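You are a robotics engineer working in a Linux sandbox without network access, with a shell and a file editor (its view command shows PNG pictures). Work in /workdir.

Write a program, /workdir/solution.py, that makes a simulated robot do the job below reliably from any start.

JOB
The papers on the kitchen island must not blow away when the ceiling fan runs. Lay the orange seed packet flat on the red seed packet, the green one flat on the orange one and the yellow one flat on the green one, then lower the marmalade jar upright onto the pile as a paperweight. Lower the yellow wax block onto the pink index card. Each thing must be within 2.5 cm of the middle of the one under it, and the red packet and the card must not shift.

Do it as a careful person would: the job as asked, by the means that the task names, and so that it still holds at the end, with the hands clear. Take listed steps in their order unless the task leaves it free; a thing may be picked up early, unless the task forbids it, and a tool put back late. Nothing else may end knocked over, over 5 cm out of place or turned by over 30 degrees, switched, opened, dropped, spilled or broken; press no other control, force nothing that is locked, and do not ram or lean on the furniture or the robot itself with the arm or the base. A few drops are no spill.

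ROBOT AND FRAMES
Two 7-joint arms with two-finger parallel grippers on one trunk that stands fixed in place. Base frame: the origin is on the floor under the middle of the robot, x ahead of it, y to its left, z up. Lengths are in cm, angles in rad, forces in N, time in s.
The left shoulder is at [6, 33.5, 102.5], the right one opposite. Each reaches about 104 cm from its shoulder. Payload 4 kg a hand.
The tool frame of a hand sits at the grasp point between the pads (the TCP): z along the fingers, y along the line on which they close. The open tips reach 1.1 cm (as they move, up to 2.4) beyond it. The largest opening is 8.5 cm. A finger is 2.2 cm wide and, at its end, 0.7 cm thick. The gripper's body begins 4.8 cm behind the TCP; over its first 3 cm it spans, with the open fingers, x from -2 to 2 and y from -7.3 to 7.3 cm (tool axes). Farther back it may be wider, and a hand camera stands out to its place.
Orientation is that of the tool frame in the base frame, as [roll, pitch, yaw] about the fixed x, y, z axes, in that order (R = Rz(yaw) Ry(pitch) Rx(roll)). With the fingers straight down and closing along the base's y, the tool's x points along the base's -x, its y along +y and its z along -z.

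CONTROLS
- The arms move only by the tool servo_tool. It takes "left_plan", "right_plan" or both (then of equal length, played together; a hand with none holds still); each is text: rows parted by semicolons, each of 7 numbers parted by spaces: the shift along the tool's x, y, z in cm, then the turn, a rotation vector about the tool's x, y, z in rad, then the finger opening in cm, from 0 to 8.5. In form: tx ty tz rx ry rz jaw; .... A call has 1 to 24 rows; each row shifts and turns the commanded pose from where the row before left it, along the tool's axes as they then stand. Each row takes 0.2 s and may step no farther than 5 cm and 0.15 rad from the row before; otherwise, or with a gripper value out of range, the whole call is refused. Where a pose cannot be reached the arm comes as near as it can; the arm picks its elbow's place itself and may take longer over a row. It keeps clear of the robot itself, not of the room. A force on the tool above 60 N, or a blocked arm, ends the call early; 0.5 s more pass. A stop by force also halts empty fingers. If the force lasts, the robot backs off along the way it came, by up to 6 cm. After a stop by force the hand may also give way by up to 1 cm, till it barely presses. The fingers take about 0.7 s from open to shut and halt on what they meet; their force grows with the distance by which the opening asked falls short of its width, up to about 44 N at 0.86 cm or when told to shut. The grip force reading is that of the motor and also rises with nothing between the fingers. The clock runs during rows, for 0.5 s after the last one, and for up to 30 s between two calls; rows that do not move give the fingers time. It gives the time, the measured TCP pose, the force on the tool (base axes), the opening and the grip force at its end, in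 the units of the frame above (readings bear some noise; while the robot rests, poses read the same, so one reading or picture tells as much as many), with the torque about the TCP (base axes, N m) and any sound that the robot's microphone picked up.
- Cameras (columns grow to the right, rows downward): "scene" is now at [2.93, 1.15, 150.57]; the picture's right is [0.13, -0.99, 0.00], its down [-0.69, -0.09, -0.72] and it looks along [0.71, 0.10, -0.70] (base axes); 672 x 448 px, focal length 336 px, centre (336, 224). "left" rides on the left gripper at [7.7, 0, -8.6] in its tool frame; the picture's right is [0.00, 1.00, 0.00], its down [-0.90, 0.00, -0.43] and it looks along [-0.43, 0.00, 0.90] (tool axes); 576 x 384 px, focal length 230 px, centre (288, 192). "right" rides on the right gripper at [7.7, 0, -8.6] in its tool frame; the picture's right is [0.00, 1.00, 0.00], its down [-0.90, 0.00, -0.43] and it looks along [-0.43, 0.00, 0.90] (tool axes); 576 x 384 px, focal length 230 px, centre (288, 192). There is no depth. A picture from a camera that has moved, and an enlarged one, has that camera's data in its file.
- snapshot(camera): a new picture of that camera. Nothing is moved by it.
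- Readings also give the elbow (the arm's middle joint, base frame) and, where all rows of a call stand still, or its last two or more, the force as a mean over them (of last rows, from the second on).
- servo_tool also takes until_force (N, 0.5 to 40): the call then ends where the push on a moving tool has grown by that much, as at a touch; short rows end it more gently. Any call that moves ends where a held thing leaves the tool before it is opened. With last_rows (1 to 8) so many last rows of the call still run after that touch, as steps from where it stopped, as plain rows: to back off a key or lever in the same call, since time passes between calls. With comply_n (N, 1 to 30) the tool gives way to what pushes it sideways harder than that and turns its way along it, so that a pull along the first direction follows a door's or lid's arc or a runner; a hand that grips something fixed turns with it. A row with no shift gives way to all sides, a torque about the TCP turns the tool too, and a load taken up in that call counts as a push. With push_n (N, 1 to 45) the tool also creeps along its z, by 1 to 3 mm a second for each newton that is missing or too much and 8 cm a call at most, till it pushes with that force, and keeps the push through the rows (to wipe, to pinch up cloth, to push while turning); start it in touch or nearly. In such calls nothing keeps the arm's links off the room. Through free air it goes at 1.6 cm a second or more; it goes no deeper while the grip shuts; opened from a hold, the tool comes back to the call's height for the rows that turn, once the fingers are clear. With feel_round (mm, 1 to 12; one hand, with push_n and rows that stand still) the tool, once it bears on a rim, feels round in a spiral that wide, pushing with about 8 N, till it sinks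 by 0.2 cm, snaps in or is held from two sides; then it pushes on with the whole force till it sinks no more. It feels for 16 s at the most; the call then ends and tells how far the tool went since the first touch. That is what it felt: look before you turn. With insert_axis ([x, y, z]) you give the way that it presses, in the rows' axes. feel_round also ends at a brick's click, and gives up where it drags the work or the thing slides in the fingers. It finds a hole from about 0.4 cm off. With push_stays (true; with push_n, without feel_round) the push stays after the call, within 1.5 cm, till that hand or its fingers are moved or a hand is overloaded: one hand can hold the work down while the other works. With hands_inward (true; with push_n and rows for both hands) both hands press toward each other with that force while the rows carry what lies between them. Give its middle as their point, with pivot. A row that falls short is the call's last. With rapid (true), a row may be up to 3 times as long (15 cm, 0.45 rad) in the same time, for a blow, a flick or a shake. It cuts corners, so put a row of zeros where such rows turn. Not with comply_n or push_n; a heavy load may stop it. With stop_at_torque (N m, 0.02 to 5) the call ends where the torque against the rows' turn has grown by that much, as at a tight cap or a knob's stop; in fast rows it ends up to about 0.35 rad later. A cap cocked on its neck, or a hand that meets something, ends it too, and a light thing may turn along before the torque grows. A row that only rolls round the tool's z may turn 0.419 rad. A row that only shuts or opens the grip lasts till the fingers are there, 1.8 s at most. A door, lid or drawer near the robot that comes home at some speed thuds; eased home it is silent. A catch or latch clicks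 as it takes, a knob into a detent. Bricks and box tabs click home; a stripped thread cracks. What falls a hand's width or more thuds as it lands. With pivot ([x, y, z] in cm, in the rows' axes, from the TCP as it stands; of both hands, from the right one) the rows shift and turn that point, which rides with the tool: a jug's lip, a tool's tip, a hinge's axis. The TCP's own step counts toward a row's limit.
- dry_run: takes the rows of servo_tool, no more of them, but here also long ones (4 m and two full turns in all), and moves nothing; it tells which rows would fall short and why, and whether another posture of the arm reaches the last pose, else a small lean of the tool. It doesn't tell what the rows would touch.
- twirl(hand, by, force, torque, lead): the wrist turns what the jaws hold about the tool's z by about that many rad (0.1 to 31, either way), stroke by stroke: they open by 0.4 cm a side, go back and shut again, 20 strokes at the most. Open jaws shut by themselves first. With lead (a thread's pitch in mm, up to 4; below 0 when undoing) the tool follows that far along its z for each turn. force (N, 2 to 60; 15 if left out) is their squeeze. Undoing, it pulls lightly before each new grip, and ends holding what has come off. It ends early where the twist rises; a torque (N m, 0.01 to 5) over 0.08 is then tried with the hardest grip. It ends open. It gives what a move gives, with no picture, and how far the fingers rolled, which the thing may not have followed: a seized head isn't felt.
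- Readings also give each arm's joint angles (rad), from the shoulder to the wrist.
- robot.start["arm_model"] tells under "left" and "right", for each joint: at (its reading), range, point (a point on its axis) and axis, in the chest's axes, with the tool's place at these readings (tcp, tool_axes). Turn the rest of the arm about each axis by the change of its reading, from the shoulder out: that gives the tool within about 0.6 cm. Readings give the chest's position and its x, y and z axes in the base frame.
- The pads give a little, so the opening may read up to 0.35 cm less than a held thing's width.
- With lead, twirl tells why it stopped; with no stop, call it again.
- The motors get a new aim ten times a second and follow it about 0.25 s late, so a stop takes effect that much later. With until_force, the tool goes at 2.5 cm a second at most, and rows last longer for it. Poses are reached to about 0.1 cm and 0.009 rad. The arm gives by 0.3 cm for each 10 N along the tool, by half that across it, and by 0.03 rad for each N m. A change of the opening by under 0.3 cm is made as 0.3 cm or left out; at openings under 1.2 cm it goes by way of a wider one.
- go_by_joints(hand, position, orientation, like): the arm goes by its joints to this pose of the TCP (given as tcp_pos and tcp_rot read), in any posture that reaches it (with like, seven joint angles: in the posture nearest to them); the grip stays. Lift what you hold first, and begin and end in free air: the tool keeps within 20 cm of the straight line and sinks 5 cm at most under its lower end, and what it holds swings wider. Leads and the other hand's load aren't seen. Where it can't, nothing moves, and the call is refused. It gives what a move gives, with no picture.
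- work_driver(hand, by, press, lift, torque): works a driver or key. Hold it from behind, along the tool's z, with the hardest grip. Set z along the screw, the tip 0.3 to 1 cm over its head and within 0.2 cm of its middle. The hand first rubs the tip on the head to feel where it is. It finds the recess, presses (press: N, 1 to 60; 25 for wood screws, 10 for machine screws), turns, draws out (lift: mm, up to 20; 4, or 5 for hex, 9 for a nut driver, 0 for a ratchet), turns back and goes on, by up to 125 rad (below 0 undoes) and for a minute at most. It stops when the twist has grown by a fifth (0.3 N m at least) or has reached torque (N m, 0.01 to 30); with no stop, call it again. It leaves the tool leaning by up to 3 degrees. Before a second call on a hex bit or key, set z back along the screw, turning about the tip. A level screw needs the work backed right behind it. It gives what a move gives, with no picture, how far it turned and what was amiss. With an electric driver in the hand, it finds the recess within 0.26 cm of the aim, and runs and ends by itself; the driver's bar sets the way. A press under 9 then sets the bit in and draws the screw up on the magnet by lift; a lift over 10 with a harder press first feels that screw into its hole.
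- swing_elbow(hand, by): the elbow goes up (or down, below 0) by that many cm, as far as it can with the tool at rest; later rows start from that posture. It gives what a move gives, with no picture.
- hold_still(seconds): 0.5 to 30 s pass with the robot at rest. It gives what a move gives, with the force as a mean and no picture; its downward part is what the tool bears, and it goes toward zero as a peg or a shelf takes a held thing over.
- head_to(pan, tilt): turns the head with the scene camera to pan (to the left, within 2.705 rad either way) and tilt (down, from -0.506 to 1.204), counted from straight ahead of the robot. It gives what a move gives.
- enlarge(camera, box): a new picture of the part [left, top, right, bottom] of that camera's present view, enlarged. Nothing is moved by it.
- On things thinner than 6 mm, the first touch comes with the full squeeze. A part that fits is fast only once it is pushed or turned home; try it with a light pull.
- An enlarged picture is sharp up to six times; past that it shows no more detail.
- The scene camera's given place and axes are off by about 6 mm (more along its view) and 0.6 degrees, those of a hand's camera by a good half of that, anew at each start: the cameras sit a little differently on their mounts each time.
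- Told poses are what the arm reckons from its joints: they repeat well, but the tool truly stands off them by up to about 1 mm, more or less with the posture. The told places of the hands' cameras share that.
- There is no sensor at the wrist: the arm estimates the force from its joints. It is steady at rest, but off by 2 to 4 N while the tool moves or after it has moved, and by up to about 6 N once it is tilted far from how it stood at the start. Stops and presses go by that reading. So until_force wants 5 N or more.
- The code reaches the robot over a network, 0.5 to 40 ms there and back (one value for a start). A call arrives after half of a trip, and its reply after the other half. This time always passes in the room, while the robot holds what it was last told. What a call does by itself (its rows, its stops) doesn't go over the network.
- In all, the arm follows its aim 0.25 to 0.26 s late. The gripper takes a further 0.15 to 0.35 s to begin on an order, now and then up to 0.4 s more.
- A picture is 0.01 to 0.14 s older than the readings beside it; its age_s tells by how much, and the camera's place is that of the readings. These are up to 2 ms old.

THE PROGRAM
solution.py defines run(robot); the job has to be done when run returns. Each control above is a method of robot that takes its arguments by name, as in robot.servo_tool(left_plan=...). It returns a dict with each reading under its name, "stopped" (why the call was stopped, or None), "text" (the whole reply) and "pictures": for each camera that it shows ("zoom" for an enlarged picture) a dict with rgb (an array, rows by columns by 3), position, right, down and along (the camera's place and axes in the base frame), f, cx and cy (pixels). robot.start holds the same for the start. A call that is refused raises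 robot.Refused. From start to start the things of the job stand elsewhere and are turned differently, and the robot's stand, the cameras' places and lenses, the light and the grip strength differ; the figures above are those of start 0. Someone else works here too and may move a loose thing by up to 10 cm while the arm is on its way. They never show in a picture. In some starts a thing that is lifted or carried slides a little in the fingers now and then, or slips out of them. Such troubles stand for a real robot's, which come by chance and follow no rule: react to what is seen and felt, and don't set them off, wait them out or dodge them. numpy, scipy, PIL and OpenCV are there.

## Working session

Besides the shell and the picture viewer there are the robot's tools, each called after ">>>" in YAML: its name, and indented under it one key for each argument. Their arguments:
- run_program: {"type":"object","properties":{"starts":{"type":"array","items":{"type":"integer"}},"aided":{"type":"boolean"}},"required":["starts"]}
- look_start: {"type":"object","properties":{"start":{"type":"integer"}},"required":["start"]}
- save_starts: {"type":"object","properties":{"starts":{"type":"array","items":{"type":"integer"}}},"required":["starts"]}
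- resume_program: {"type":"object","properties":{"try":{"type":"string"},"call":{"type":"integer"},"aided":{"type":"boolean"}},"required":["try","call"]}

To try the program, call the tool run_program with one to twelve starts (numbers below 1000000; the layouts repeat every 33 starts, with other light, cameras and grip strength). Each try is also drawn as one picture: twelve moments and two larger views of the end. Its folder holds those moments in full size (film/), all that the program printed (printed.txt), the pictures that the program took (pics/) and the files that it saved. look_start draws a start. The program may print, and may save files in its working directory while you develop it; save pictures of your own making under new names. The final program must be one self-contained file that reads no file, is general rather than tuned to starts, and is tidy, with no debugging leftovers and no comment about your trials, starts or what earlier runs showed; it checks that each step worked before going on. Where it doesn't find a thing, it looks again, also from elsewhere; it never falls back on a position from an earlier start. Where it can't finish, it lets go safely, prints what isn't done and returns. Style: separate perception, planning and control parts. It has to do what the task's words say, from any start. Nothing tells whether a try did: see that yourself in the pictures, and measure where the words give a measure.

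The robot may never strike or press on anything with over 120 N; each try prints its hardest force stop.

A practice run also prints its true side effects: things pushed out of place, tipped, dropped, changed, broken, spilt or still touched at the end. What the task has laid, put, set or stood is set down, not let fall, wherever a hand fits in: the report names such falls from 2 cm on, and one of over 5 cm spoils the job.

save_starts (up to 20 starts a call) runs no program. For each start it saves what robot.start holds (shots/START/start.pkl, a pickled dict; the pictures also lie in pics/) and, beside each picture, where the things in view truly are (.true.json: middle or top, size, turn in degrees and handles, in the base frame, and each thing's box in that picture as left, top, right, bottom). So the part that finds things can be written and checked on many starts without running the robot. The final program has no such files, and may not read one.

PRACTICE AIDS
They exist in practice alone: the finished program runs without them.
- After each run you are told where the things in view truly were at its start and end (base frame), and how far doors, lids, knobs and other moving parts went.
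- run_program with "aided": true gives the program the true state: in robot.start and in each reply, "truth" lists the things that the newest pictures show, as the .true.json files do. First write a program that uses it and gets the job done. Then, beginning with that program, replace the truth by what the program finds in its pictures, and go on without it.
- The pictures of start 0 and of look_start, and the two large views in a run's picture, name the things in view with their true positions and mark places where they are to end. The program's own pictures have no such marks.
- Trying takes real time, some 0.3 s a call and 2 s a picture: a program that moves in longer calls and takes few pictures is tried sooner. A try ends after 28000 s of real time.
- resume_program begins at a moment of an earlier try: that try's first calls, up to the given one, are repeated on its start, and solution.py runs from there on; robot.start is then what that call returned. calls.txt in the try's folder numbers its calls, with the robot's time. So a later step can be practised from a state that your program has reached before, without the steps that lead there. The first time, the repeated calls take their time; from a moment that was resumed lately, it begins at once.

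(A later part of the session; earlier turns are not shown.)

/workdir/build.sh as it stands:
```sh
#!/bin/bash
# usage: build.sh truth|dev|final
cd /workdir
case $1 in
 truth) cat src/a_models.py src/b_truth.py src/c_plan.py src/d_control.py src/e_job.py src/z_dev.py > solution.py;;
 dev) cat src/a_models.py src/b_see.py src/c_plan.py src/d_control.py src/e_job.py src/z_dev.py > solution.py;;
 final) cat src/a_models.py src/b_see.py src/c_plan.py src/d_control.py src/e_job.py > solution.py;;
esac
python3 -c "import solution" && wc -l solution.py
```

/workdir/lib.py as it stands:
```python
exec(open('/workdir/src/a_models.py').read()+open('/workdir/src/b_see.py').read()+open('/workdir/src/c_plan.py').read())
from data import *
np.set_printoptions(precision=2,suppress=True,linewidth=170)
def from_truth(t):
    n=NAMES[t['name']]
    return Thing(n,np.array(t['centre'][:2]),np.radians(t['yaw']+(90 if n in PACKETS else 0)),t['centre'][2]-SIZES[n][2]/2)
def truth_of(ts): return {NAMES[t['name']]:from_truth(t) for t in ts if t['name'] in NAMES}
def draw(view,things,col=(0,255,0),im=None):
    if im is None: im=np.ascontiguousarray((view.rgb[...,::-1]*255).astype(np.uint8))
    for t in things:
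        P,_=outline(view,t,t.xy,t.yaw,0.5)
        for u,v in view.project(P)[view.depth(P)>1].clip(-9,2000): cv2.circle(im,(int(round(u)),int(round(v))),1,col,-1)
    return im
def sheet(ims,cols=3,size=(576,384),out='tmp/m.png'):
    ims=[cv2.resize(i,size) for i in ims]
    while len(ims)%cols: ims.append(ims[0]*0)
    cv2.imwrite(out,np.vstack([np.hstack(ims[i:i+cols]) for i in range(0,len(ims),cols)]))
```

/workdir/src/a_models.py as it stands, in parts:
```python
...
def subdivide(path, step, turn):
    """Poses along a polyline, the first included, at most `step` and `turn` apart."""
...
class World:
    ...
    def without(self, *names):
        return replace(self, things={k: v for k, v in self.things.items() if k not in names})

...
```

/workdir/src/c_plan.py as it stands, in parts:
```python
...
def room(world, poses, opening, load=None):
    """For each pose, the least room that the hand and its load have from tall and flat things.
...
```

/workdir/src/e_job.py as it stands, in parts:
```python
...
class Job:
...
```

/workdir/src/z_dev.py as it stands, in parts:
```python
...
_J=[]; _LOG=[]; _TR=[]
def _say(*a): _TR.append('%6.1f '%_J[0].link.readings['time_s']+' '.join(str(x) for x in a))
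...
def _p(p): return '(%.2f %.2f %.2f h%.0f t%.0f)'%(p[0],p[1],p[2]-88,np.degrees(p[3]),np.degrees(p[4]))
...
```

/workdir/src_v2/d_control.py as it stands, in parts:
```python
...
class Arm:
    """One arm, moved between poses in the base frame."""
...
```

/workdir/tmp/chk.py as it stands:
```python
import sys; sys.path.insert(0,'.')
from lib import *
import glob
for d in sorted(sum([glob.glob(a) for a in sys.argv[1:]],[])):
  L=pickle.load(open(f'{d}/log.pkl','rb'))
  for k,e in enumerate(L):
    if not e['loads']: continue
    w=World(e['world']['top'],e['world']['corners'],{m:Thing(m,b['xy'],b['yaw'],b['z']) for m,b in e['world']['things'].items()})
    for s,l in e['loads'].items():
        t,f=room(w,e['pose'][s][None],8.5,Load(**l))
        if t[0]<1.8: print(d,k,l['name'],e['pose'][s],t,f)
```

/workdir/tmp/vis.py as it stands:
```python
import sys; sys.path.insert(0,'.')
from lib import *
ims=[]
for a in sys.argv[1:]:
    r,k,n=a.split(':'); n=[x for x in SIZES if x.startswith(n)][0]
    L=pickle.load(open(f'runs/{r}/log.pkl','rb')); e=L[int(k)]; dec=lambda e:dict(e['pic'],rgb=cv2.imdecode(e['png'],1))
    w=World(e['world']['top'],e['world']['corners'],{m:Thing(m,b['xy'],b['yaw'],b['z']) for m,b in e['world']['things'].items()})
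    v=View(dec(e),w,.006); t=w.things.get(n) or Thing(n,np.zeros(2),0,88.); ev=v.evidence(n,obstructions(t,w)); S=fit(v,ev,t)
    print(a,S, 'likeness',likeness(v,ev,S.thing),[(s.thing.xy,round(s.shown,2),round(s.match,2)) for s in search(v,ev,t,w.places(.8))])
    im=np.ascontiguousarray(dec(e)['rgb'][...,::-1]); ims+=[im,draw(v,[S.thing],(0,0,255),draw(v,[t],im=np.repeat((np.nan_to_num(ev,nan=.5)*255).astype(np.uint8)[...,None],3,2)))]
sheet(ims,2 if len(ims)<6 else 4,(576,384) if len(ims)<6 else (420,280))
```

```bash
cd /workdir; grep -H "FAULT\|LOST\|DETOUR\|SLID\|line_up.*packet\|ADVANCE" runs/015_*/trace.txt | sed 's/runs.015_start//; s/.trace.txt//' | cut -c1-190 | grep -v "survey\|ADVANCE wax"; python3 tmp/chk.py 'runs/015*'
```

```text
0:  51.6 ADVANCE orange packet | ora 33.77 z0.0 | [57.94 21.43] [82.82 -1.4 ]
0:  64.7 line_up orange packet (58.05 21.36 1.60 h-0 t35) cost 2.1 level 0.0
0:  83.1 ADVANCE orange packet | ora 2.01 z0.4 | [81.47  0.08] [82.82 -1.4 ]
0:  86.4 line_up orange packet (81.64 0.20 2.31 h14 t35) cost 3.0 level 0.4
0: 112.9 ADVANCE green packet | ora 0.15 z0.4 gre 21.24 z0.0 | [83.95 19.95] [82.74 -1.26]
0: 123.7 line_up green packet (84.01 20.26 1.60 h-0 t35) cost 2.7 level 0.0
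0: 142.3 FAULT drop green packet [2.7 1.2]
0: 145.9 ADVANCE green packet | ora 0.12 z0.4 gre 2.91 z0.8 | [85.01  0.72] [82.76 -1.13]
0: 148.4 line_up green packet (85.07 0.72 2.71 h-7 t40) cost 4.0 level 0.8
0: 165.4 ADVANCE green packet | ora 0.11 z0.4 gre 2.85 z0.8 | [81.21  1.25] [82.78 -1.13]
0: 177.0 line_up green packet (81.40 1.19 2.71 h-1 t35) cost 3.4 level 0.8
0: 202.6 ADVANCE yellow packet | ora 0.15 z0.4 gre 0.10 z0.8 yel 21.01 z0.0 | [ 81.45 -22.13] [82.66 -1.15]
0: 207.0 line_up yellow packet (81.62 -22.15 1.60 h-0 t35) cost 1.9 level 0.0
0: 225.9 FAULT drop yellow packet [ 5.   -4.49]
0: 230.3 ADVANCE yellow packet | ora 0.15 z0.4 gre 0.10 z0.8 yel 6.57 z1.2 | [88.29 -4.73] [82.75 -1.2 ]
0: 232.8 line_up yellow packet (91.30 -3.44 1.63 h19 t45) cost 4.0 level 0.0
0: 259.6 ADVANCE marmalade jar | ora 0.15 z0.4 gre 0.03 z0.8 yel 0.47 z1.2 mar 35.00 z0.0 | [90.02 32.64] [82.56 -1.55]
14:  56.1 ADVANCE orange packet | ora 24.62 z0.0 | [28.45 36.52] [31.89 12.13]
14:  61.1 line_up orange packet (28.48 36.56 1.20 h-0 t0) cost 0.9 level 0.0
14:  79.5 FAULT drop orange packet [-2.71 -0.25]
14:  83.8 ADVANCE orange packet | ora 2.60 z0.4 | [29.22 11.47] [31.78 11.93]
14:  87.1 line_up orange packet (24.69 10.26 1.20 h14 t0) cost 1.7 level 0.0
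14: 112.6 ADVANCE green packet | ora 0.17 z0.4 gre 31.92 z0.0 | [54.08 34.96] [31.98 11.93]
14: 118.2 line_up green packet (54.19 35.00 1.20 h0 t0) cost 0.9 level 0.0
14: 138.2 FAULT drop green packet [-1.85 -7.43]
14: 142.7 ADVANCE green packet | ora 0.12 z0.4 gre 7.82 z0.4 | [32.4   4.13] [31.87 11.93]
14: 146.3 line_up green packet (27.96 2.14 1.20 h25 t0) cost 3.2 level 0.0
14: 174.7 ADVANCE yellow packet | ora 0.24 z0.4 gre 0.10 z0.8 yel 26.02 z0.0 | [48.51 -8.01] [31.95 12.05]
14: 179.4 line_up yellow packet (48.73 -7.74 1.20 h-0 t0) cost 0.7 level 0.0
14: 197.7 FAULT drop yellow packet [2.57 0.47]
14: 201.6 ADVANCE yellow packet | ora 0.24 z0.4 gre 0.16 z0.8 yel 2.49 z1.2 | [34.19 13.22] [32.01 12.03]
14: 204.6 line_up yellow packet (34.28 13.24 2.77 h15 t0) cost 1.7 level 1.2
14: 231.0 ADVANCE marmalade jar | ora 0.24 z0.4 gre 0.13 z0.8 yel 0.17 z1.2 mar 18.02 z0.0 | [49.44  9.36] [31.63 12.09]
16:  58.3 ADVANCE orange packet | ora 23.87 z0.0 | [78.22 36.94] [54.64 33.21]
16:  65.4 line_up orange packet (76.29 37.00 1.45 h0 t15) cost 2.3 level 0.0
16:  86.5 FAULT drop orange packet [-2.04 -5.91]
16:  91.5 ADVANCE orange packet | ora 6.40 z0.4 | [61.04 34.17] [54.69 33.31]
16:  94.8 line_up orange packet (63.52 29.92 1.51 h-60 t20) cost 2.6 level 0.0
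16: 121.2 ADVANCE green packet | ora 0.07 z0.4 gre 26.41 z0.0 | [67.94 56.09] [54.6 33.3]
16: 125.1 line_up green packet (68.11 56.21 1.20 h-0 t0) cost 1.2 level 0.0
16: 144.3 FAULT drop green packet [-2.65  2.49]
16: 149.2 ADVANCE green packet | ora 0.04 z0.4 gre 3.77 z0.8 | [55.86 36.88] [54.59 33.34]
16: 153.1 line_up green packet (54.96 40.72 1.20 h-78 t0) cost 1.7 level 0.0
16: 179.8 ADVANCE yellow packet | ora 0.12 z0.4 gre 0.35 z0.8 yel 50.44 z0.0 | [84.19 -7.97] [54.78 33.01]
16: 189.8 line_up yellow packet (84.26 -7.83 1.64 h-0 t35) cost 3.4 level 0.0
16: 212.7 ADVANCE yellow packet | ora 0.12 z0.4 gre 0.35 z0.8 yel 41.01 z0.0 | [80.51  1.07] [54.78 33.01]
16: 216.8 line_up yellow packet (80.53 1.07 1.64 h14 t35) cost 3.0 level 0.0
16: 243.8 ADVANCE marmalade jar | ora 0.12 z0.4 gre 0.13 z0.8 yel 0.16 z1.2 mar 28.63 z0.0 | [82.8  26.87] [54.86 33.12]
21:  48.9 ADVANCE orange packet | ora 10.26 z0.0 | [54.2   8.73] [56.33 -1.3 ]
21:  54.6 line_up orange packet (54.43 8.83 1.20 h0 t0) cost 0.5 level 0.0
21:  71.8 FAULT drop orange packet [ 0.71 -2.52]
21:  75.9 ADVANCE orange packet | ora 2.49 z0.4 | [57.4  -3.41] [56.28 -1.19]
21:  79.0 line_up orange packet (57.57 -3.46 1.97 h17 t0) cost 1.8 level 0.4
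21: 104.5 ADVANCE green packet | ora 0.31 z0.4 gre 26.88 z0.0 | [75.53 17.26] [56.06 -1.27]
21: 108.5 line_up green packet (76.02 17.21 1.45 h0 t15) cost 1.3 level 0.0
21: 128.5 FAULT drop green packet [ 3.36 -6.82]
21: 132.5 ADVANCE green packet | ora 0.28 z0.4 gre 7.42 z0.8 | [60.19 -7.59] [56.07 -1.42]
21: 135.5 line_up green packet (64.55 -7.22 1.51 h6 t20) cost 2.4 level 0.0
21: 162.3 ADVANCE yellow packet | ora 0.26 z0.4 gre 0.13 z0.8 yel 31.51 z0.0 | [ 66.6  -31.19] [56.23 -1.43]
21: 172.9 line_up yellow packet (66.75 -31.54 1.20 h0 t0) cost 1.0 level 0.0
21: 192.5 FAULT drop yellow packet [ 5.27 -0.58]
21: 196.3 ADVANCE yellow packet | ora 0.26 z0.4 gre 0.43 z0.8 yel 4.96 z1.2 | [61.45 -1.88] [56.49 -1.64]
21: 199.1 line_up yellow packet (63.58 -1.91 1.20 h-3 t0) cost 1.1 level 0.0
21: 228.6 ADVANCE marmalade jar | ora 0.26 z0.4 gre 0.25 z0.8 yel 0.68 z1.2 mar 30.33 z0.0 | [ 78.05 -23.42] [56.98 -1.6 ]
26:  50.9 ADVANCE orange packet | ora 23.21 z0.0 | [65.71 28.68] [57.43  6.99]
26:  56.3 line_up orange packet (64.74 28.63 1.18 h0 t0) cost 2.3 level 0.0
26:  75.6 FAULT drop orange packet [4.7  5.16]
26:  79.4 ADVANCE orange packet | ora 7.05 z0.4 | [52.71 12.06] [57.49  6.87]
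26:  82.9 line_up orange packet (52.43 12.81 1.18 h-70 t0) cost 1.7 level 0.0
26: 107.0 ADVANCE green packet | ora 0.17 z0.4 gre 25.93 z0.0 | [78.31 21.84] [57.28  6.67]
26: 112.4 line_up green packet (78.35 21.74 1.43 h0 t15) cost 1.9 level 0.0
26: 131.1 FAULT drop green packet [-2.07 -6.48]
26: 134.4 ADVANCE green packet | ora 0.25 z0.4 gre 6.83 z0.8 | [50.5   5.28] [57.19  6.68]
26: 136.8 line_up green packet (47.59 8.76 1.18 h-49 t0) cost 2.1 level 0.0
26: 162.3 ADVANCE yellow packet | ora 0.29 z0.4 gre 0.24 z0.8 yel 40.09 z0.0 | [ 77.33 -28.08] [56.98  6.47]
26: 172.7 line_up yellow packet (77.32 -27.99 1.36 h0 t10) cost 3.2 level 0.0
26: 193.0 FAULT drop yellow packet [ 4.55 -5.65]
26: 197.4 ADVANCE yellow packet | ora 0.29 z0.4 gre 0.23 z0.8 yel 7.35 z1.2 | [54.33 -0.4 ] [57.03  6.44]
26: 197.4 DETOUR None
26: 226.1 slide SLID yellow packet
26: 228.3 ADVANCE yellow packet | ora 0.29 z0.4 gre 0.30 z0.8 yel 9.38 z0.4 | [53.   -2.04] [56.89  6.5 ]
26: 231.4 line_up yellow packet (57.00 -5.17 1.18 h-39 t0) cost 3.3 level 0.0
26: 260.7 ADVANCE marmalade jar | ora 0.29 z0.4 gre 0.22 z0.8 yel 0.14 z1.2 mar 12.30 z0.0 | [69.02  4.9 ] [56.83  6.55]
9:  38.0 ADVANCE orange packet | ora 19.33 z0.0 | [62.03 49.71] [52.85 32.7 ]
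9:  43.8 line_up orange packet (62.19 49.99 1.16 h0 t0) cost 0.7 level 0.0
9:  60.2 ADVANCE green packet | ora 0.83 z0.4 gre 24.24 z0.0 | [77.54 35.76] [53.4  33.56]
9:  64.6 line_up green packet (82.30 35.67 1.41 h-0 t15) cost 5.3 level 0.0
9:  84.2 FAULT drop green packet [-6.48 -2.28]
9:  88.3 ADVANCE green packet | ora 0.72 z0.4 gre 6.71 z0.8 | [46.76 32.07] [53.32 33.49]
9:  90.6 line_up green packet (45.48 32.25 1.16 h-5 t0) cost 1.1 level 0.0
9: 107.8 look #22 l mar(0.2) wax(0.2) ind*(0.4) red(0.3) yel(0.4) ora(LOST) gre*(0.1)
9: 124.3 ADVANCE green packet | ora 0.85 z0.4 gre 31.99 z0.0 | [63.14  3.07] [53.45 33.56]
9: 127.7 line_up green packet (63.27 3.16 1.16 h0 t0) cost 0.8 level 0.0
9: 155.1 ADVANCE yellow packet | ora 0.75 z0.4 gre 0.21 z0.8 yel 37.18 z0.0 | [77.99  5.92] [53.17 33.6 ]
9: 160.7 line_up yellow packet (78.00 5.97 1.53 h-0 t25) cost 2.0 level 0.0
9: 177.6 ADVANCE yellow packet | ora 0.75 z0.4 gre 0.14 z0.8 yel 15.66 z0.0 | [55.55 17.97] [53.22 33.46]
9: 180.8 line_up yellow packet (55.63 17.98 1.16 h-8 t0) cost 0.7 level 0.0
9: 206.5 ADVANCE marmalade jar | ora 0.75 z0.4 gre 0.20 z0.8 yel 0.07 z1.2 mar 23.52 z0.0 | [74.96 24.87] [53.08 33.53]
runs/015_start9 14 green packet [82.27 35.67 91.01 -0.    0.26] [1.54] [inf]
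```

```bash
cd /workdir; grep -n -A14 "90.6 line_up" runs/015_start9/trace.txt | cut -c1-200; python3 tmp/vis.py 015_start9:21:ora 015_start9:22:ora
```

```text
67:  90.6 line_up green packet (45.48 32.25 1.16 h-5 t0) cost 1.1 level 0.0
68-  91.9 glide 1 l (45.48 32.25 4.16 h-5 t0) err [0.02 0.03 0.01] F [0.9, 0.8, 0.3] w 8.51 g 0 
69-  98.7 feel_down True low 0.56 l (45.47 32.24 1.07 h-5 t0) err [0. 0. 0.] F [-0.4, 0.3, 0.3] w 8.51 g 0
70- 100.6 set_jaws 6.8 l (45.47 32.24 1.07 h-5 t0) err [0.08 0.04 0.44] F [-3.1, 0.1, 8.6] w 7.49 g 36
71- 101.6 glide 1 l (45.47 32.24 3.27 h-5 t0) err [0.05 0.08 0.01] F [-0.9, -0.4, 0.1] w 7.49 g 37 
72- 101.6 look #20 l mar(0.2) wax(0.2) ind(0.4) red(0.3) yel(0.4) ora(0.3) gre*(0.2) MOVED 1.1 [46.31 32.14] z1.8
73- 101.6 check_load green packet off [ 0.8 -0.1] turn 0 drop 1.42
74- 101.6 VANTAGE [-3.46 -2.  ] share 0.57
75- 103.5 glide 2 l (48.79 32.82 4.43 h-15 t0) err [ 0.    0.04 -0.05] F [-1.4, -1.4, -0.9] w 7.49 g 37 
76- 103.5 look #21 l mar(0.2) wax(0.2) ind(0.4) red(0.3) yel(0.4) ora(0.3) gre*(0.2)
77- 103.5 check_load green packet off [ 0.82 -0.16] turn -0 drop 1.42
78- 103.5 PRINT Setback: the orange packet is not to be seen where it was
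79- 107.8 glide 3 l (62.09 3.11 4.43 h0 t0) err [-0.04  0.02 -0.05] F [-1.3, -1.4, 1.0] w 7.49 g 37 
80- 107.8 look #22 l mar(0.2) wax(0.2) ind*(0.4) red(0.3) yel(0.4) ora(LOST) gre*(0.1)
81- 107.8 check_load green packet off [ 1.2  -0.24] turn -3 drop 1.42
015_start9:21:ora Sighting(thing=Thing(name='orange packet', xy=array([53.97, 33.49]), yaw=np.float64(-0.27083703579300283), z=np.float64(88.41107693278371), doubt=np.float64(0.8012174489176216)), shown=np.float64(-4.800964430811488e-17), match=np.float64(0.6)) likeness 1.0 [(array([53.96, 33.49]), np.float64(-0.0), np.float64(0.6)), (array([61.2 , 31.53]), np.float64(0.42), np.float64(0.94))]
015_start9:22:ora Sighting(thing=Thing(name='orange packet', xy=array([53.4 , 33.54]), yaw=np.float64(-0.2641627110715728), z=np.float64(88.41107693278371), doubt=np.float64(6.590581123107047)), shown=np.float64(0.0), match=np.float64(0.0)) likeness 1.0 []
```

View /workdir/tmp/m.png

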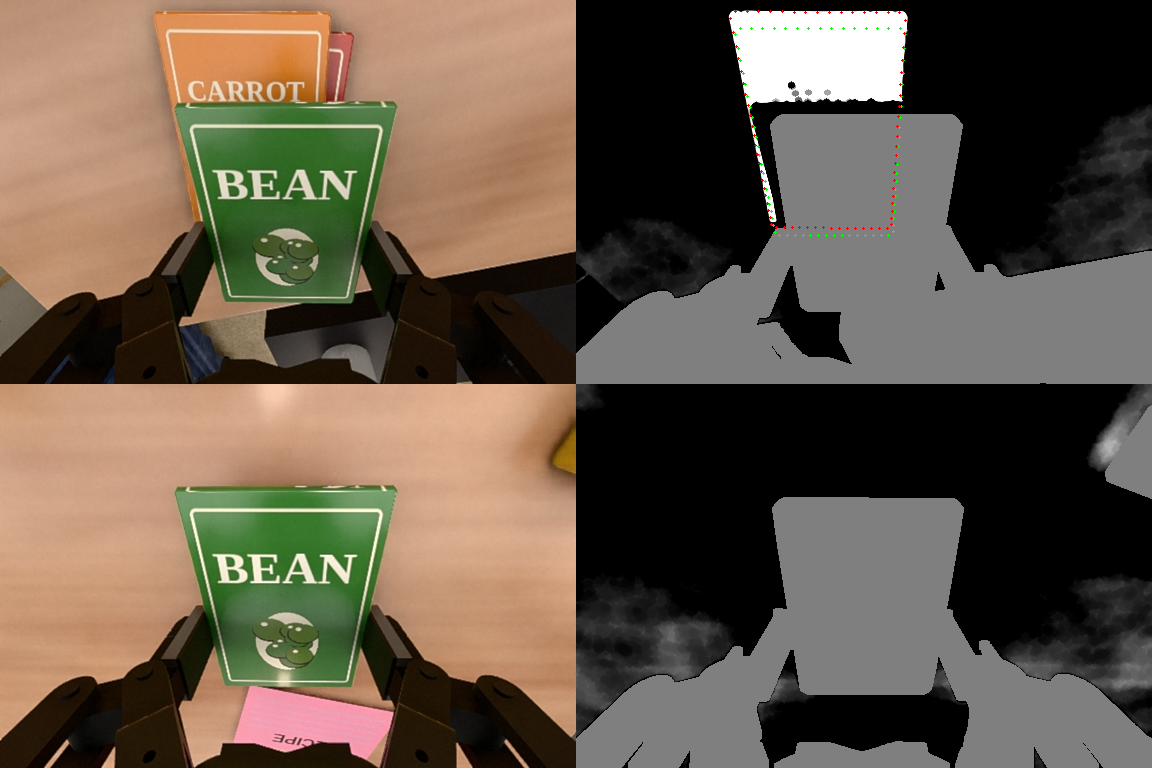

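```bash
cd /workdir; python3 - <<'E'
from tmp.ed import *
sub('src/z_dev.py',[("#FAULTS","""_CUR=[None]
_lu=Job.line_up
def _line(s,n,t): _CUR[0]=n; return _lu(s,n,t)
Job.line_up=_line
_pl=Arm._play
def _play(s,poses,**k):
    j=_J[0]
    if j.world.things and len(poses)>1:
        w=j.world.without(_CUR[0]); P=subdivide(list(poses),.7,.05)
        if w.things and len(P):
            t,f=room(w,P,s.opening if s.opening<2 else 8.5,j.load if j.carrier is s else None)
            if t.min()<1.4: _say('CLOSE %.1f'%t.min(),_CUR[0],_p(P[t.argmin()]))
    return _pl(s,poses,**k)
Arm._play=_play
#FAULTS""")])
E
./build.sh dev
cat > tmp/rep.sh <<'E'
#!/bin/bash
cd /workdir; grep -H "MOVED\|LOST\|DETOUR\|SLID\|PRINT\|CLOSE\|VANTAGE None\|Traceback\|can_follow False" runs/$1_*/trace.txt | sed "s/runs.$1_start//; s/.trace.txt//" | grep -v "survey\|MOVED 99" | sed 's/ [a-z][a-z][a-z]\*\?([0-9.]*)\( \|$\)\([a-z]\|$\)/ \2/g; s/ [a-z][a-z][a-z]\*\?([0-9.]*)\( \|$\)\([a-z]\|$\)/ \2/g;s/ [a-z][a-z][a-z]\*\?([0-9.]*)\( \|$\)\([a-z]\|$\)/ \2/g' | cut -c1-170
grep -H "survey" runs/$1_*/trace.txt | cut -d: -f1 | uniq -c | awk '$1>1'
E
chmod +x tmp/rep.sh
```

```text
1695 solution.py
```

>>> run_program:
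  starts: [124,133,137,138,139,140,142,143,145,149,150,151]

```text
start 124: the program ran to its end; ended at 243 s after 159 calls; force stops 0; side effects: none; picture: runs/016_start124/film.png
truly, at the start (base frame, cm): carrot seed packet middle [43.3, 29.9, 88.2], turned -90.0 degrees; tomato seed packet middle [35.6, 8.5, 88.2], turned 91.0 degrees; bean seed packet middle [54.8, 12.0, 88.2], turned -90.0 degrees; corn seed packet middle [37.5, -3.8, 88.2], turned -90.0 degrees; marmalade jar middle [41.9, 19.2, 92.7], turned 77.0 degrees; beeswax block middle [49.5, -31.3, 89.3], turned -57.0 degrees; batch card middle [30.8, -26.9, 88.1], turned 87.0 degrees
truly, at the end (base frame, cm): carrot seed packet middle [35.7, 8.4, 88.6], turned -135.0 degrees; tomato seed packet middle [35.7, 8.4, 88.2], turned 91.0 degrees; bean seed packet middle [35.7, 8.3, 89.0], turned -75.0 degrees; corn seed packet middle [35.8, 8.2, 89.4], turned -75.0 degrees; marmalade jar middle [35.7, 8.2, 94.3], turned 77.0 degrees; beeswax block middle [30.9, -26.9, 89.5], turned -93.0 degrees; batch card middle [30.8, -26.9, 88.1], turned 87.0 degrees

start 133: the program ran to its end; ended at 263 s after 171 calls; force stops 0; side effects: none; picture: runs/016_start133/film.png
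truly, at the start (base frame, cm): carrot seed packet middle [81.3, 26.5, 88.2], turned -90.0 degrees; tomato seed packet middle [58.3, 18.6, 88.2], turned 0.0 degrees; bean seed packet middle [76.8, 17.8, 88.2], turned -90.0 degrees; corn seed packet middle [83.4, -7.8, 88.2], turned -90.0 degrees; marmalade jar middle [87.1, 3.9, 92.7], turned 12.0 degrees; beeswax block middle [59.6, -35.8, 89.3], turned -24.0 degrees; batch card middle [70.2, -33.4, 88.1], turned 91.0 degrees
truly, at the end (base frame, cm): carrot seed packet middle [58.4, 18.6, 88.6], turned 180.0 degrees; tomato seed packet middle [58.4, 18.6, 88.2], turned 0.0 degrees; bean seed packet middle [58.4, 18.8, 89.0], turned 180.0 degrees; corn seed packet middle [58.4, 18.4, 89.4], turned 0.0 degrees; marmalade jar middle [58.5, 18.6, 94.3], turned -3.0 degrees; beeswax block middle [70.2, -33.3, 89.5], turned -88.0 degrees; batch card middle [70.2, -33.4, 88.1], turned 91.0 degrees

start 137: the program ran to its end; ended at 251 s after 183 calls; force stops 0; side effects: none; picture: runs/016_start137/film.png
truly, at the start (base frame, cm): carrot seed packet middle [63.3, 44.3, 88.2], turned -90.0 degrees; tomato seed packet middle [62.6, 29.4, 88.2], turned 108.0 degrees; bean seed packet middle [86.7, 36.4, 88.2], turned -90.0 degrees; corn seed packet middle [78.6, 20.2, 88.2], turned -90.0 degrees; marmalade jar middle [75.9, 8.0, 92.7], turned -163.0 degrees; beeswax block middle [73.9, -12.5, 89.3], turned 163.0 degrees; batch card middle [58.8, 4.3, 88.1], turned -12.0 degrees
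truly, at the end (base frame, cm): carrot seed packet middle [62.5, 29.6, 88.6], turned -72.0 degrees; tomato seed packet middle [62.7, 29.4, 88.2], turned 109.0 degrees; bean seed packet middle [62.3, 29.5, 89.0], turned -72.0 degrees; corn seed packet middle [62.1, 29.5, 89.4], turned -72.0 degrees; marmalade jar middle [61.9, 29.7, 94.3], turned -160.0 degrees; beeswax block middle [58.7, 4.3, 89.5], turned 169.0 degrees; batch card middle [58.8, 4.3, 88.1], turned -12.0 degrees
Setback: the green packet slipped out of the fingers

start 138: the program ran to its end; ended at 234 s after 154 calls; force stops 0; side effects: none; picture: runs/016_start138/film.png
truly, at the start (base frame, cm): carrot seed packet middle [45.3, 21.8, 88.2], turned -90.0 degrees; tomato seed packet middle [57.3, 17.2, 88.2], turned 72.0 degrees; bean seed packet middle [64.8, 36.5, 88.2], turned -90.0 degrees; corn seed packet middle [79.3, -0.9, 88.2], turned -90.0 degrees; marmalade jar middle [71.6, 9.0, 92.7], turned -172.0 degrees; beeswax block middle [68.8, -2.1, 89.3], turned 53.0 degrees; batch card middle [58.7, -1.5, 88.1], turned -79.0 degrees
truly, at the end (base frame, cm): carrot seed packet middle [57.3, 17.3, 88.6], turned -108.0 degrees; tomato seed packet middle [57.4, 17.2, 88.2], turned 72.0 degrees; bean seed packet middle [57.1, 17.4, 89.0], turned -108.0 degrees; corn seed packet middle [56.9, 17.5, 89.4], turned -108.0 degrees; marmalade jar middle [57.1, 17.5, 94.3], turned -172.0 degrees; beeswax block middle [58.6, -1.7, 89.5], turned 101.0 degrees; batch card middle [58.7, -1.5, 88.1], turned -79.0 degrees

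start 139: the program ran to its end; ended at 270 s after 178 calls; force stops 0; side effects: none; picture: runs/016_start139/film.png
truly, at the start (base frame, cm): carrot seed packet middle [55.2, 13.5, 88.2], turned -90.0 degrees; tomato seed packet middle [56.4, 4.2, 88.2], turned -79.0 degrees; bean seed packet middle [71.9, 28.1, 88.2], turned -90.0 degrees; corn seed packet middle [72.8, -13.6, 88.2], turned -90.0 degrees; marmalade jar middle [82.3, 19.4, 92.7], turned -175.0 degrees; beeswax block middle [75.3, -40.5, 89.3], turned -73.0 degrees; batch card middle [61.1, -19.1, 88.1], turned 68.0 degrees
truly, at the end (base frame, cm): carrot seed packet middle [56.3, 4.2, 88.6], turned -79.0 degrees; tomato seed packet middle [56.5, 4.2, 88.2], turned -79.0 degrees; bean seed packet middle [56.1, 4.3, 89.0], turned -80.0 degrees; corn seed packet middle [55.8, 4.2, 89.4], turned -79.0 degrees; marmalade jar middle [55.7, 4.3, 94.3], turned -175.0 degrees; beeswax block middle [61.1, -19.3, 89.5], turned 68.0 degrees; batch card middle [61.1, -19.1, 88.1], turned 68.0 degrees
Setback: the wax block slipped out of the fingers

start 140: the program ran to its end; ended at 251 s after 169 calls; force stops 0; side effects: none; picture: runs/016_start140/film.png
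truly, at the start (base frame, cm): carrot seed packet middle [64.9, 17.3, 88.2], turned -90.0 degrees; tomato seed packet middle [76.6, 14.2, 88.2], turned -101.0 degrees; bean seed packet middle [77.9, 35.6, 88.2], turned -90.0 degrees; corn seed packet middle [76.3, -6.9, 88.2], turned -90.0 degrees; marmalade jar middle [88.9, 11.7, 92.7], turned -37.0 degrees; beeswax block middle [75.5, -32.2, 89.3], turned -140.0 degrees; batch card middle [59.9, -29.9, 88.1], turned -110.0 degrees
truly, at the end (base frame, cm): carrot seed packet middle [76.6, 14.1, 88.6], turned -101.0 degrees; tomato seed packet middle [76.7, 14.1, 88.2], turned -101.0 degrees; bean seed packet middle [76.5, 14.2, 89.0], turned -101.0 degrees; corn seed packet middle [76.4, 14.1, 89.4], turned -101.0 degrees; marmalade jar middle [76.1, 14.0, 94.3], turned -21.0 degrees; beeswax block middle [59.9, -29.9, 89.5], turned -110.0 degrees; batch card middle [59.9, -29.9, 88.1], turned -110.0 degrees

start 142: the program ran to its end; ended at 248 s after 164 calls; force stops 0; side effects: none; picture: runs/016_start142/film.png
truly, at the start (base frame, cm): carrot seed packet middle [64.4, 27.6, 88.2], turned -90.0 degrees; tomato seed packet middle [65.3, 12.1, 88.2], turned -119.0 degrees; bean seed packet middle [80.6, 28.9, 88.2], turned -90.0 degrees; corn seed packet middle [70.8, -19.4, 88.2], turned -90.0 degrees; marmalade jar middle [81.3, 10.6, 92.7], turned -105.0 degrees; beeswax block middle [83.7, -26.9, 89.3], turned 40.0 degrees; batch card middle [59.9, -5.6, 88.1], turned -19.0 degrees
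truly, at the end (base frame, cm): carrot seed packet middle [65.4, 12.3, 88.6], turned -119.0 degrees; tomato seed packet middle [65.4, 12.1, 88.2], turned -119.0 degrees; bean seed packet middle [65.3, 12.5, 89.0], turned -119.0 degrees; corn seed packet middle [65.0, 12.4, 89.4], turned -90.0 degrees; marmalade jar middle [64.9, 12.3, 94.3], turned -105.0 degrees; beeswax block middle [59.7, -5.7, 89.5], turned -19.0 degrees; batch card middle [59.9, -5.6, 88.1], turned -19.0 degrees

start 143: the program ran to its end; ended at 320 s after 206 calls; force stops 0; side effects: none; picture: runs/016_start143/film.png
truly, at the start (base frame, cm): carrot seed packet middle [69.9, 30.5, 88.2], turned -90.0 degrees; tomato seed packet middle [77.5, 7.3, 88.2], turned -2.0 degrees; bean seed packet middle [89.4, 40.5, 88.2], turned -90.0 degrees; corn seed packet middle [91.6, -28.5, 88.2], turned -90.0 degrees; marmalade jar middle [90.0, 25.9, 92.7], turned -101.0 degrees; beeswax block middle [64.5, -23.6, 89.3], turned -6.0 degrees; batch card middle [89.5, -0.5, 88.1], turned 83.0 degrees
truly, at the end (base frame, cm): carrot seed packet middle [77.5, 7.4, 88.6], turned -105.0 degrees; tomato seed packet middle [77.5, 7.3, 88.2], turned -2.0 degrees; bean seed packet middle [77.5, 7.3, 89.0], turned -105.0 degrees; corn seed packet middle [77.5, 7.3, 89.4], turned -75.0 degrees; marmalade jar middle [77.5, 7.5, 94.3], turned -106.0 degrees; beeswax block middle [89.7, -0.3, 89.5], turned 45.0 degrees; batch card middle [89.5, -0.5, 88.1], turned 83.0 degrees
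Setback: the yellow packet slipped out of the fingers
Setback: the marmalade jar slid down in the fingers
Setback: the marmalade jar slid down in the fingers

start 145: the program ran to its end; ended at 245 s after 170 calls; force stops 0; side effects: none; picture: runs/016_start145/film.png
truly, at the start (base frame, cm): carrot seed packet middle [64.1, 16.6, 88.2], turned -90.0 degrees; tomato seed packet middle [50.6, -17.5, 88.2], turned 33.0 degrees; bean seed packet middle [79.6, 12.7, 88.2], turned -90.0 degrees; corn seed packet middle [84.2, -21.2, 88.2], turned -90.0 degrees; marmalade jar middle [86.9, -9.5, 92.7], turned -169.0 degrees; beeswax block middle [75.9, -34.2, 89.3], turned -166.0 degrees; batch card middle [50.6, -29.7, 88.1], turned -170.0 degrees
truly, at the end (base frame, cm): carrot seed packet middle [50.7, -17.4, 88.6], turned -147.0 degrees; tomato seed packet middle [50.6, -17.6, 88.2], turned 33.0 degrees; bean seed packet middle [50.6, -17.1, 89.0], turned -147.0 degrees; corn seed packet middle [50.6, -16.9, 89.4], turned -147.0 degrees; marmalade jar middle [50.4, -17.1, 94.3], turned -139.0 degrees; beeswax block middle [50.6, -29.7, 89.5], turned -135.0 degrees; batch card middle [50.6, -29.7, 88.1], turned -170.0 degrees

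start 149: the program ran to its end; ended at 220 s after 154 calls; force stops 0; side effects: none; picture: runs/016_start149/film.png
truly, at the start (base frame, cm): carrot seed packet middle [73.2, 22.8, 88.2], turned -90.0 degrees; tomato seed packet middle [65.8, 9.0, 88.2], turned -55.0 degrees; bean seed packet middle [74.7, 34.8, 88.2], turned -90.0 degrees; corn seed packet middle [81.3, -3.9, 88.2], turned -90.0 degrees; marmalade jar middle [87.3, -15.2, 92.7], turned -142.0 degrees; beeswax block middle [62.7, -11.6, 89.3], turned 84.0 degrees; batch card middle [71.6, -16.7, 88.1], turned -84.0 degrees
truly, at the end (base frame, cm): carrot seed packet middle [65.9, 9.0, 88.6], turned -55.0 degrees; tomato seed packet middle [65.9, 9.0, 88.2], turned -55.0 degrees; bean seed packet middle [65.8, 8.9, 89.0], turned -55.0 degrees; corn seed packet middle [65.6, 8.7, 89.4], turned -55.0 degrees; marmalade jar middle [65.6, 8.5, 94.3], turned -142.0 degrees; beeswax block middle [71.6, -16.9, 89.5], turned 96.0 degrees; batch card middle [71.6, -16.7, 88.1], turned -83.0 degrees

start 150: the program ran to its end; ended at 368 s after 270 calls; force stops 0; side effects: none; picture: runs/016_start150/film.png
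truly, at the start (base frame, cm): carrot seed packet middle [55.7, 43.8, 88.2], turned -90.0 degrees; tomato seed packet middle [58.0, 22.5, 88.2], turned -142.0 degrees; bean seed packet middle [71.7, 32.2, 88.2], turned -90.0 degrees; corn seed packet middle [76.9, -0.6, 88.2], turned -90.0 degrees; marmalade jar middle [81.4, 17.6, 92.7], turned 67.0 degrees; beeswax block middle [81.1, -16.1, 89.3], turned 62.0 degrees; batch card middle [64.6, 7.0, 88.1], turned 94.0 degrees
truly, at the end (base frame, cm): carrot seed packet middle [58.3, 22.5, 88.6], turned -142.0 degrees; tomato seed packet middle [58.1, 22.5, 88.2], turned -142.0 degrees; bean seed packet middle [58.1, 22.7, 89.0], turned -143.0 degrees; corn seed packet middle [57.9, 22.7, 89.4], turned -142.0 degrees; marmalade jar middle [57.9, 22.8, 94.3], turned 79.0 degrees; beeswax block middle [64.7, 7.0, 89.5], turned 94.0 degrees; batch card middle [64.6, 7.0, 88.1], turned 94.0 degrees
Setback: the orange packet slipped out of the fingers
Setback: the yellow packet slipped out of the fingers
Setback: the yellow packet slipped out of the fingers
Setback: the yellow packet slipped out of the fingers
Setback: the yellow packet slipped out of the fingers
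Setback: the yellow packet slipped out of the fingers
Setback: the marmalade jar slid down in the fingers

start 151: the program ran to its end; ended at 279 s after 191 calls; force stops 0; side effects: none; picture: runs/016_start151/film.png
truly, at the start (base frame, cm): carrot seed packet middle [54.3, 21.4, 88.2], turned -90.0 degrees; tomato seed packet middle [42.2, 8.7, 88.2], turned -73.0 degrees; bean seed packet middle [65.8, 12.1, 88.2], turned -90.0 degrees; corn seed packet middle [48.4, -17.4, 88.2], turned -90.0 degrees; marmalade jar middle [66.7, 2.4, 92.7], turned -106.0 degrees; beeswax block middle [31.8, -37.0, 89.3], turned -179.0 degrees; batch card middle [33.3, -16.0, 88.1], turned -113.0 degrees
truly, at the end (base frame, cm): carrot seed packet middle [42.2, 8.7, 88.6], turned -73.0 degrees; tomato seed packet middle [42.2, 8.7, 88.2], turned -73.0 degrees; bean seed packet middle [42.2, 8.7, 89.0], turned -73.0 degrees; corn seed packet middle [42.1, 8.6, 89.4], turned -73.0 degrees; marmalade jar middle [42.2, 8.4, 94.3], turned -107.0 degrees; beeswax block middle [33.4, -16.1, 89.5], turned -113.0 degrees; batch card middle [33.3, -16.0, 88.1], turned -113.0 degrees
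Setback: the marmalade jar slid down in the fingers
Setback: the marmalade jar slid down in the fingers
```

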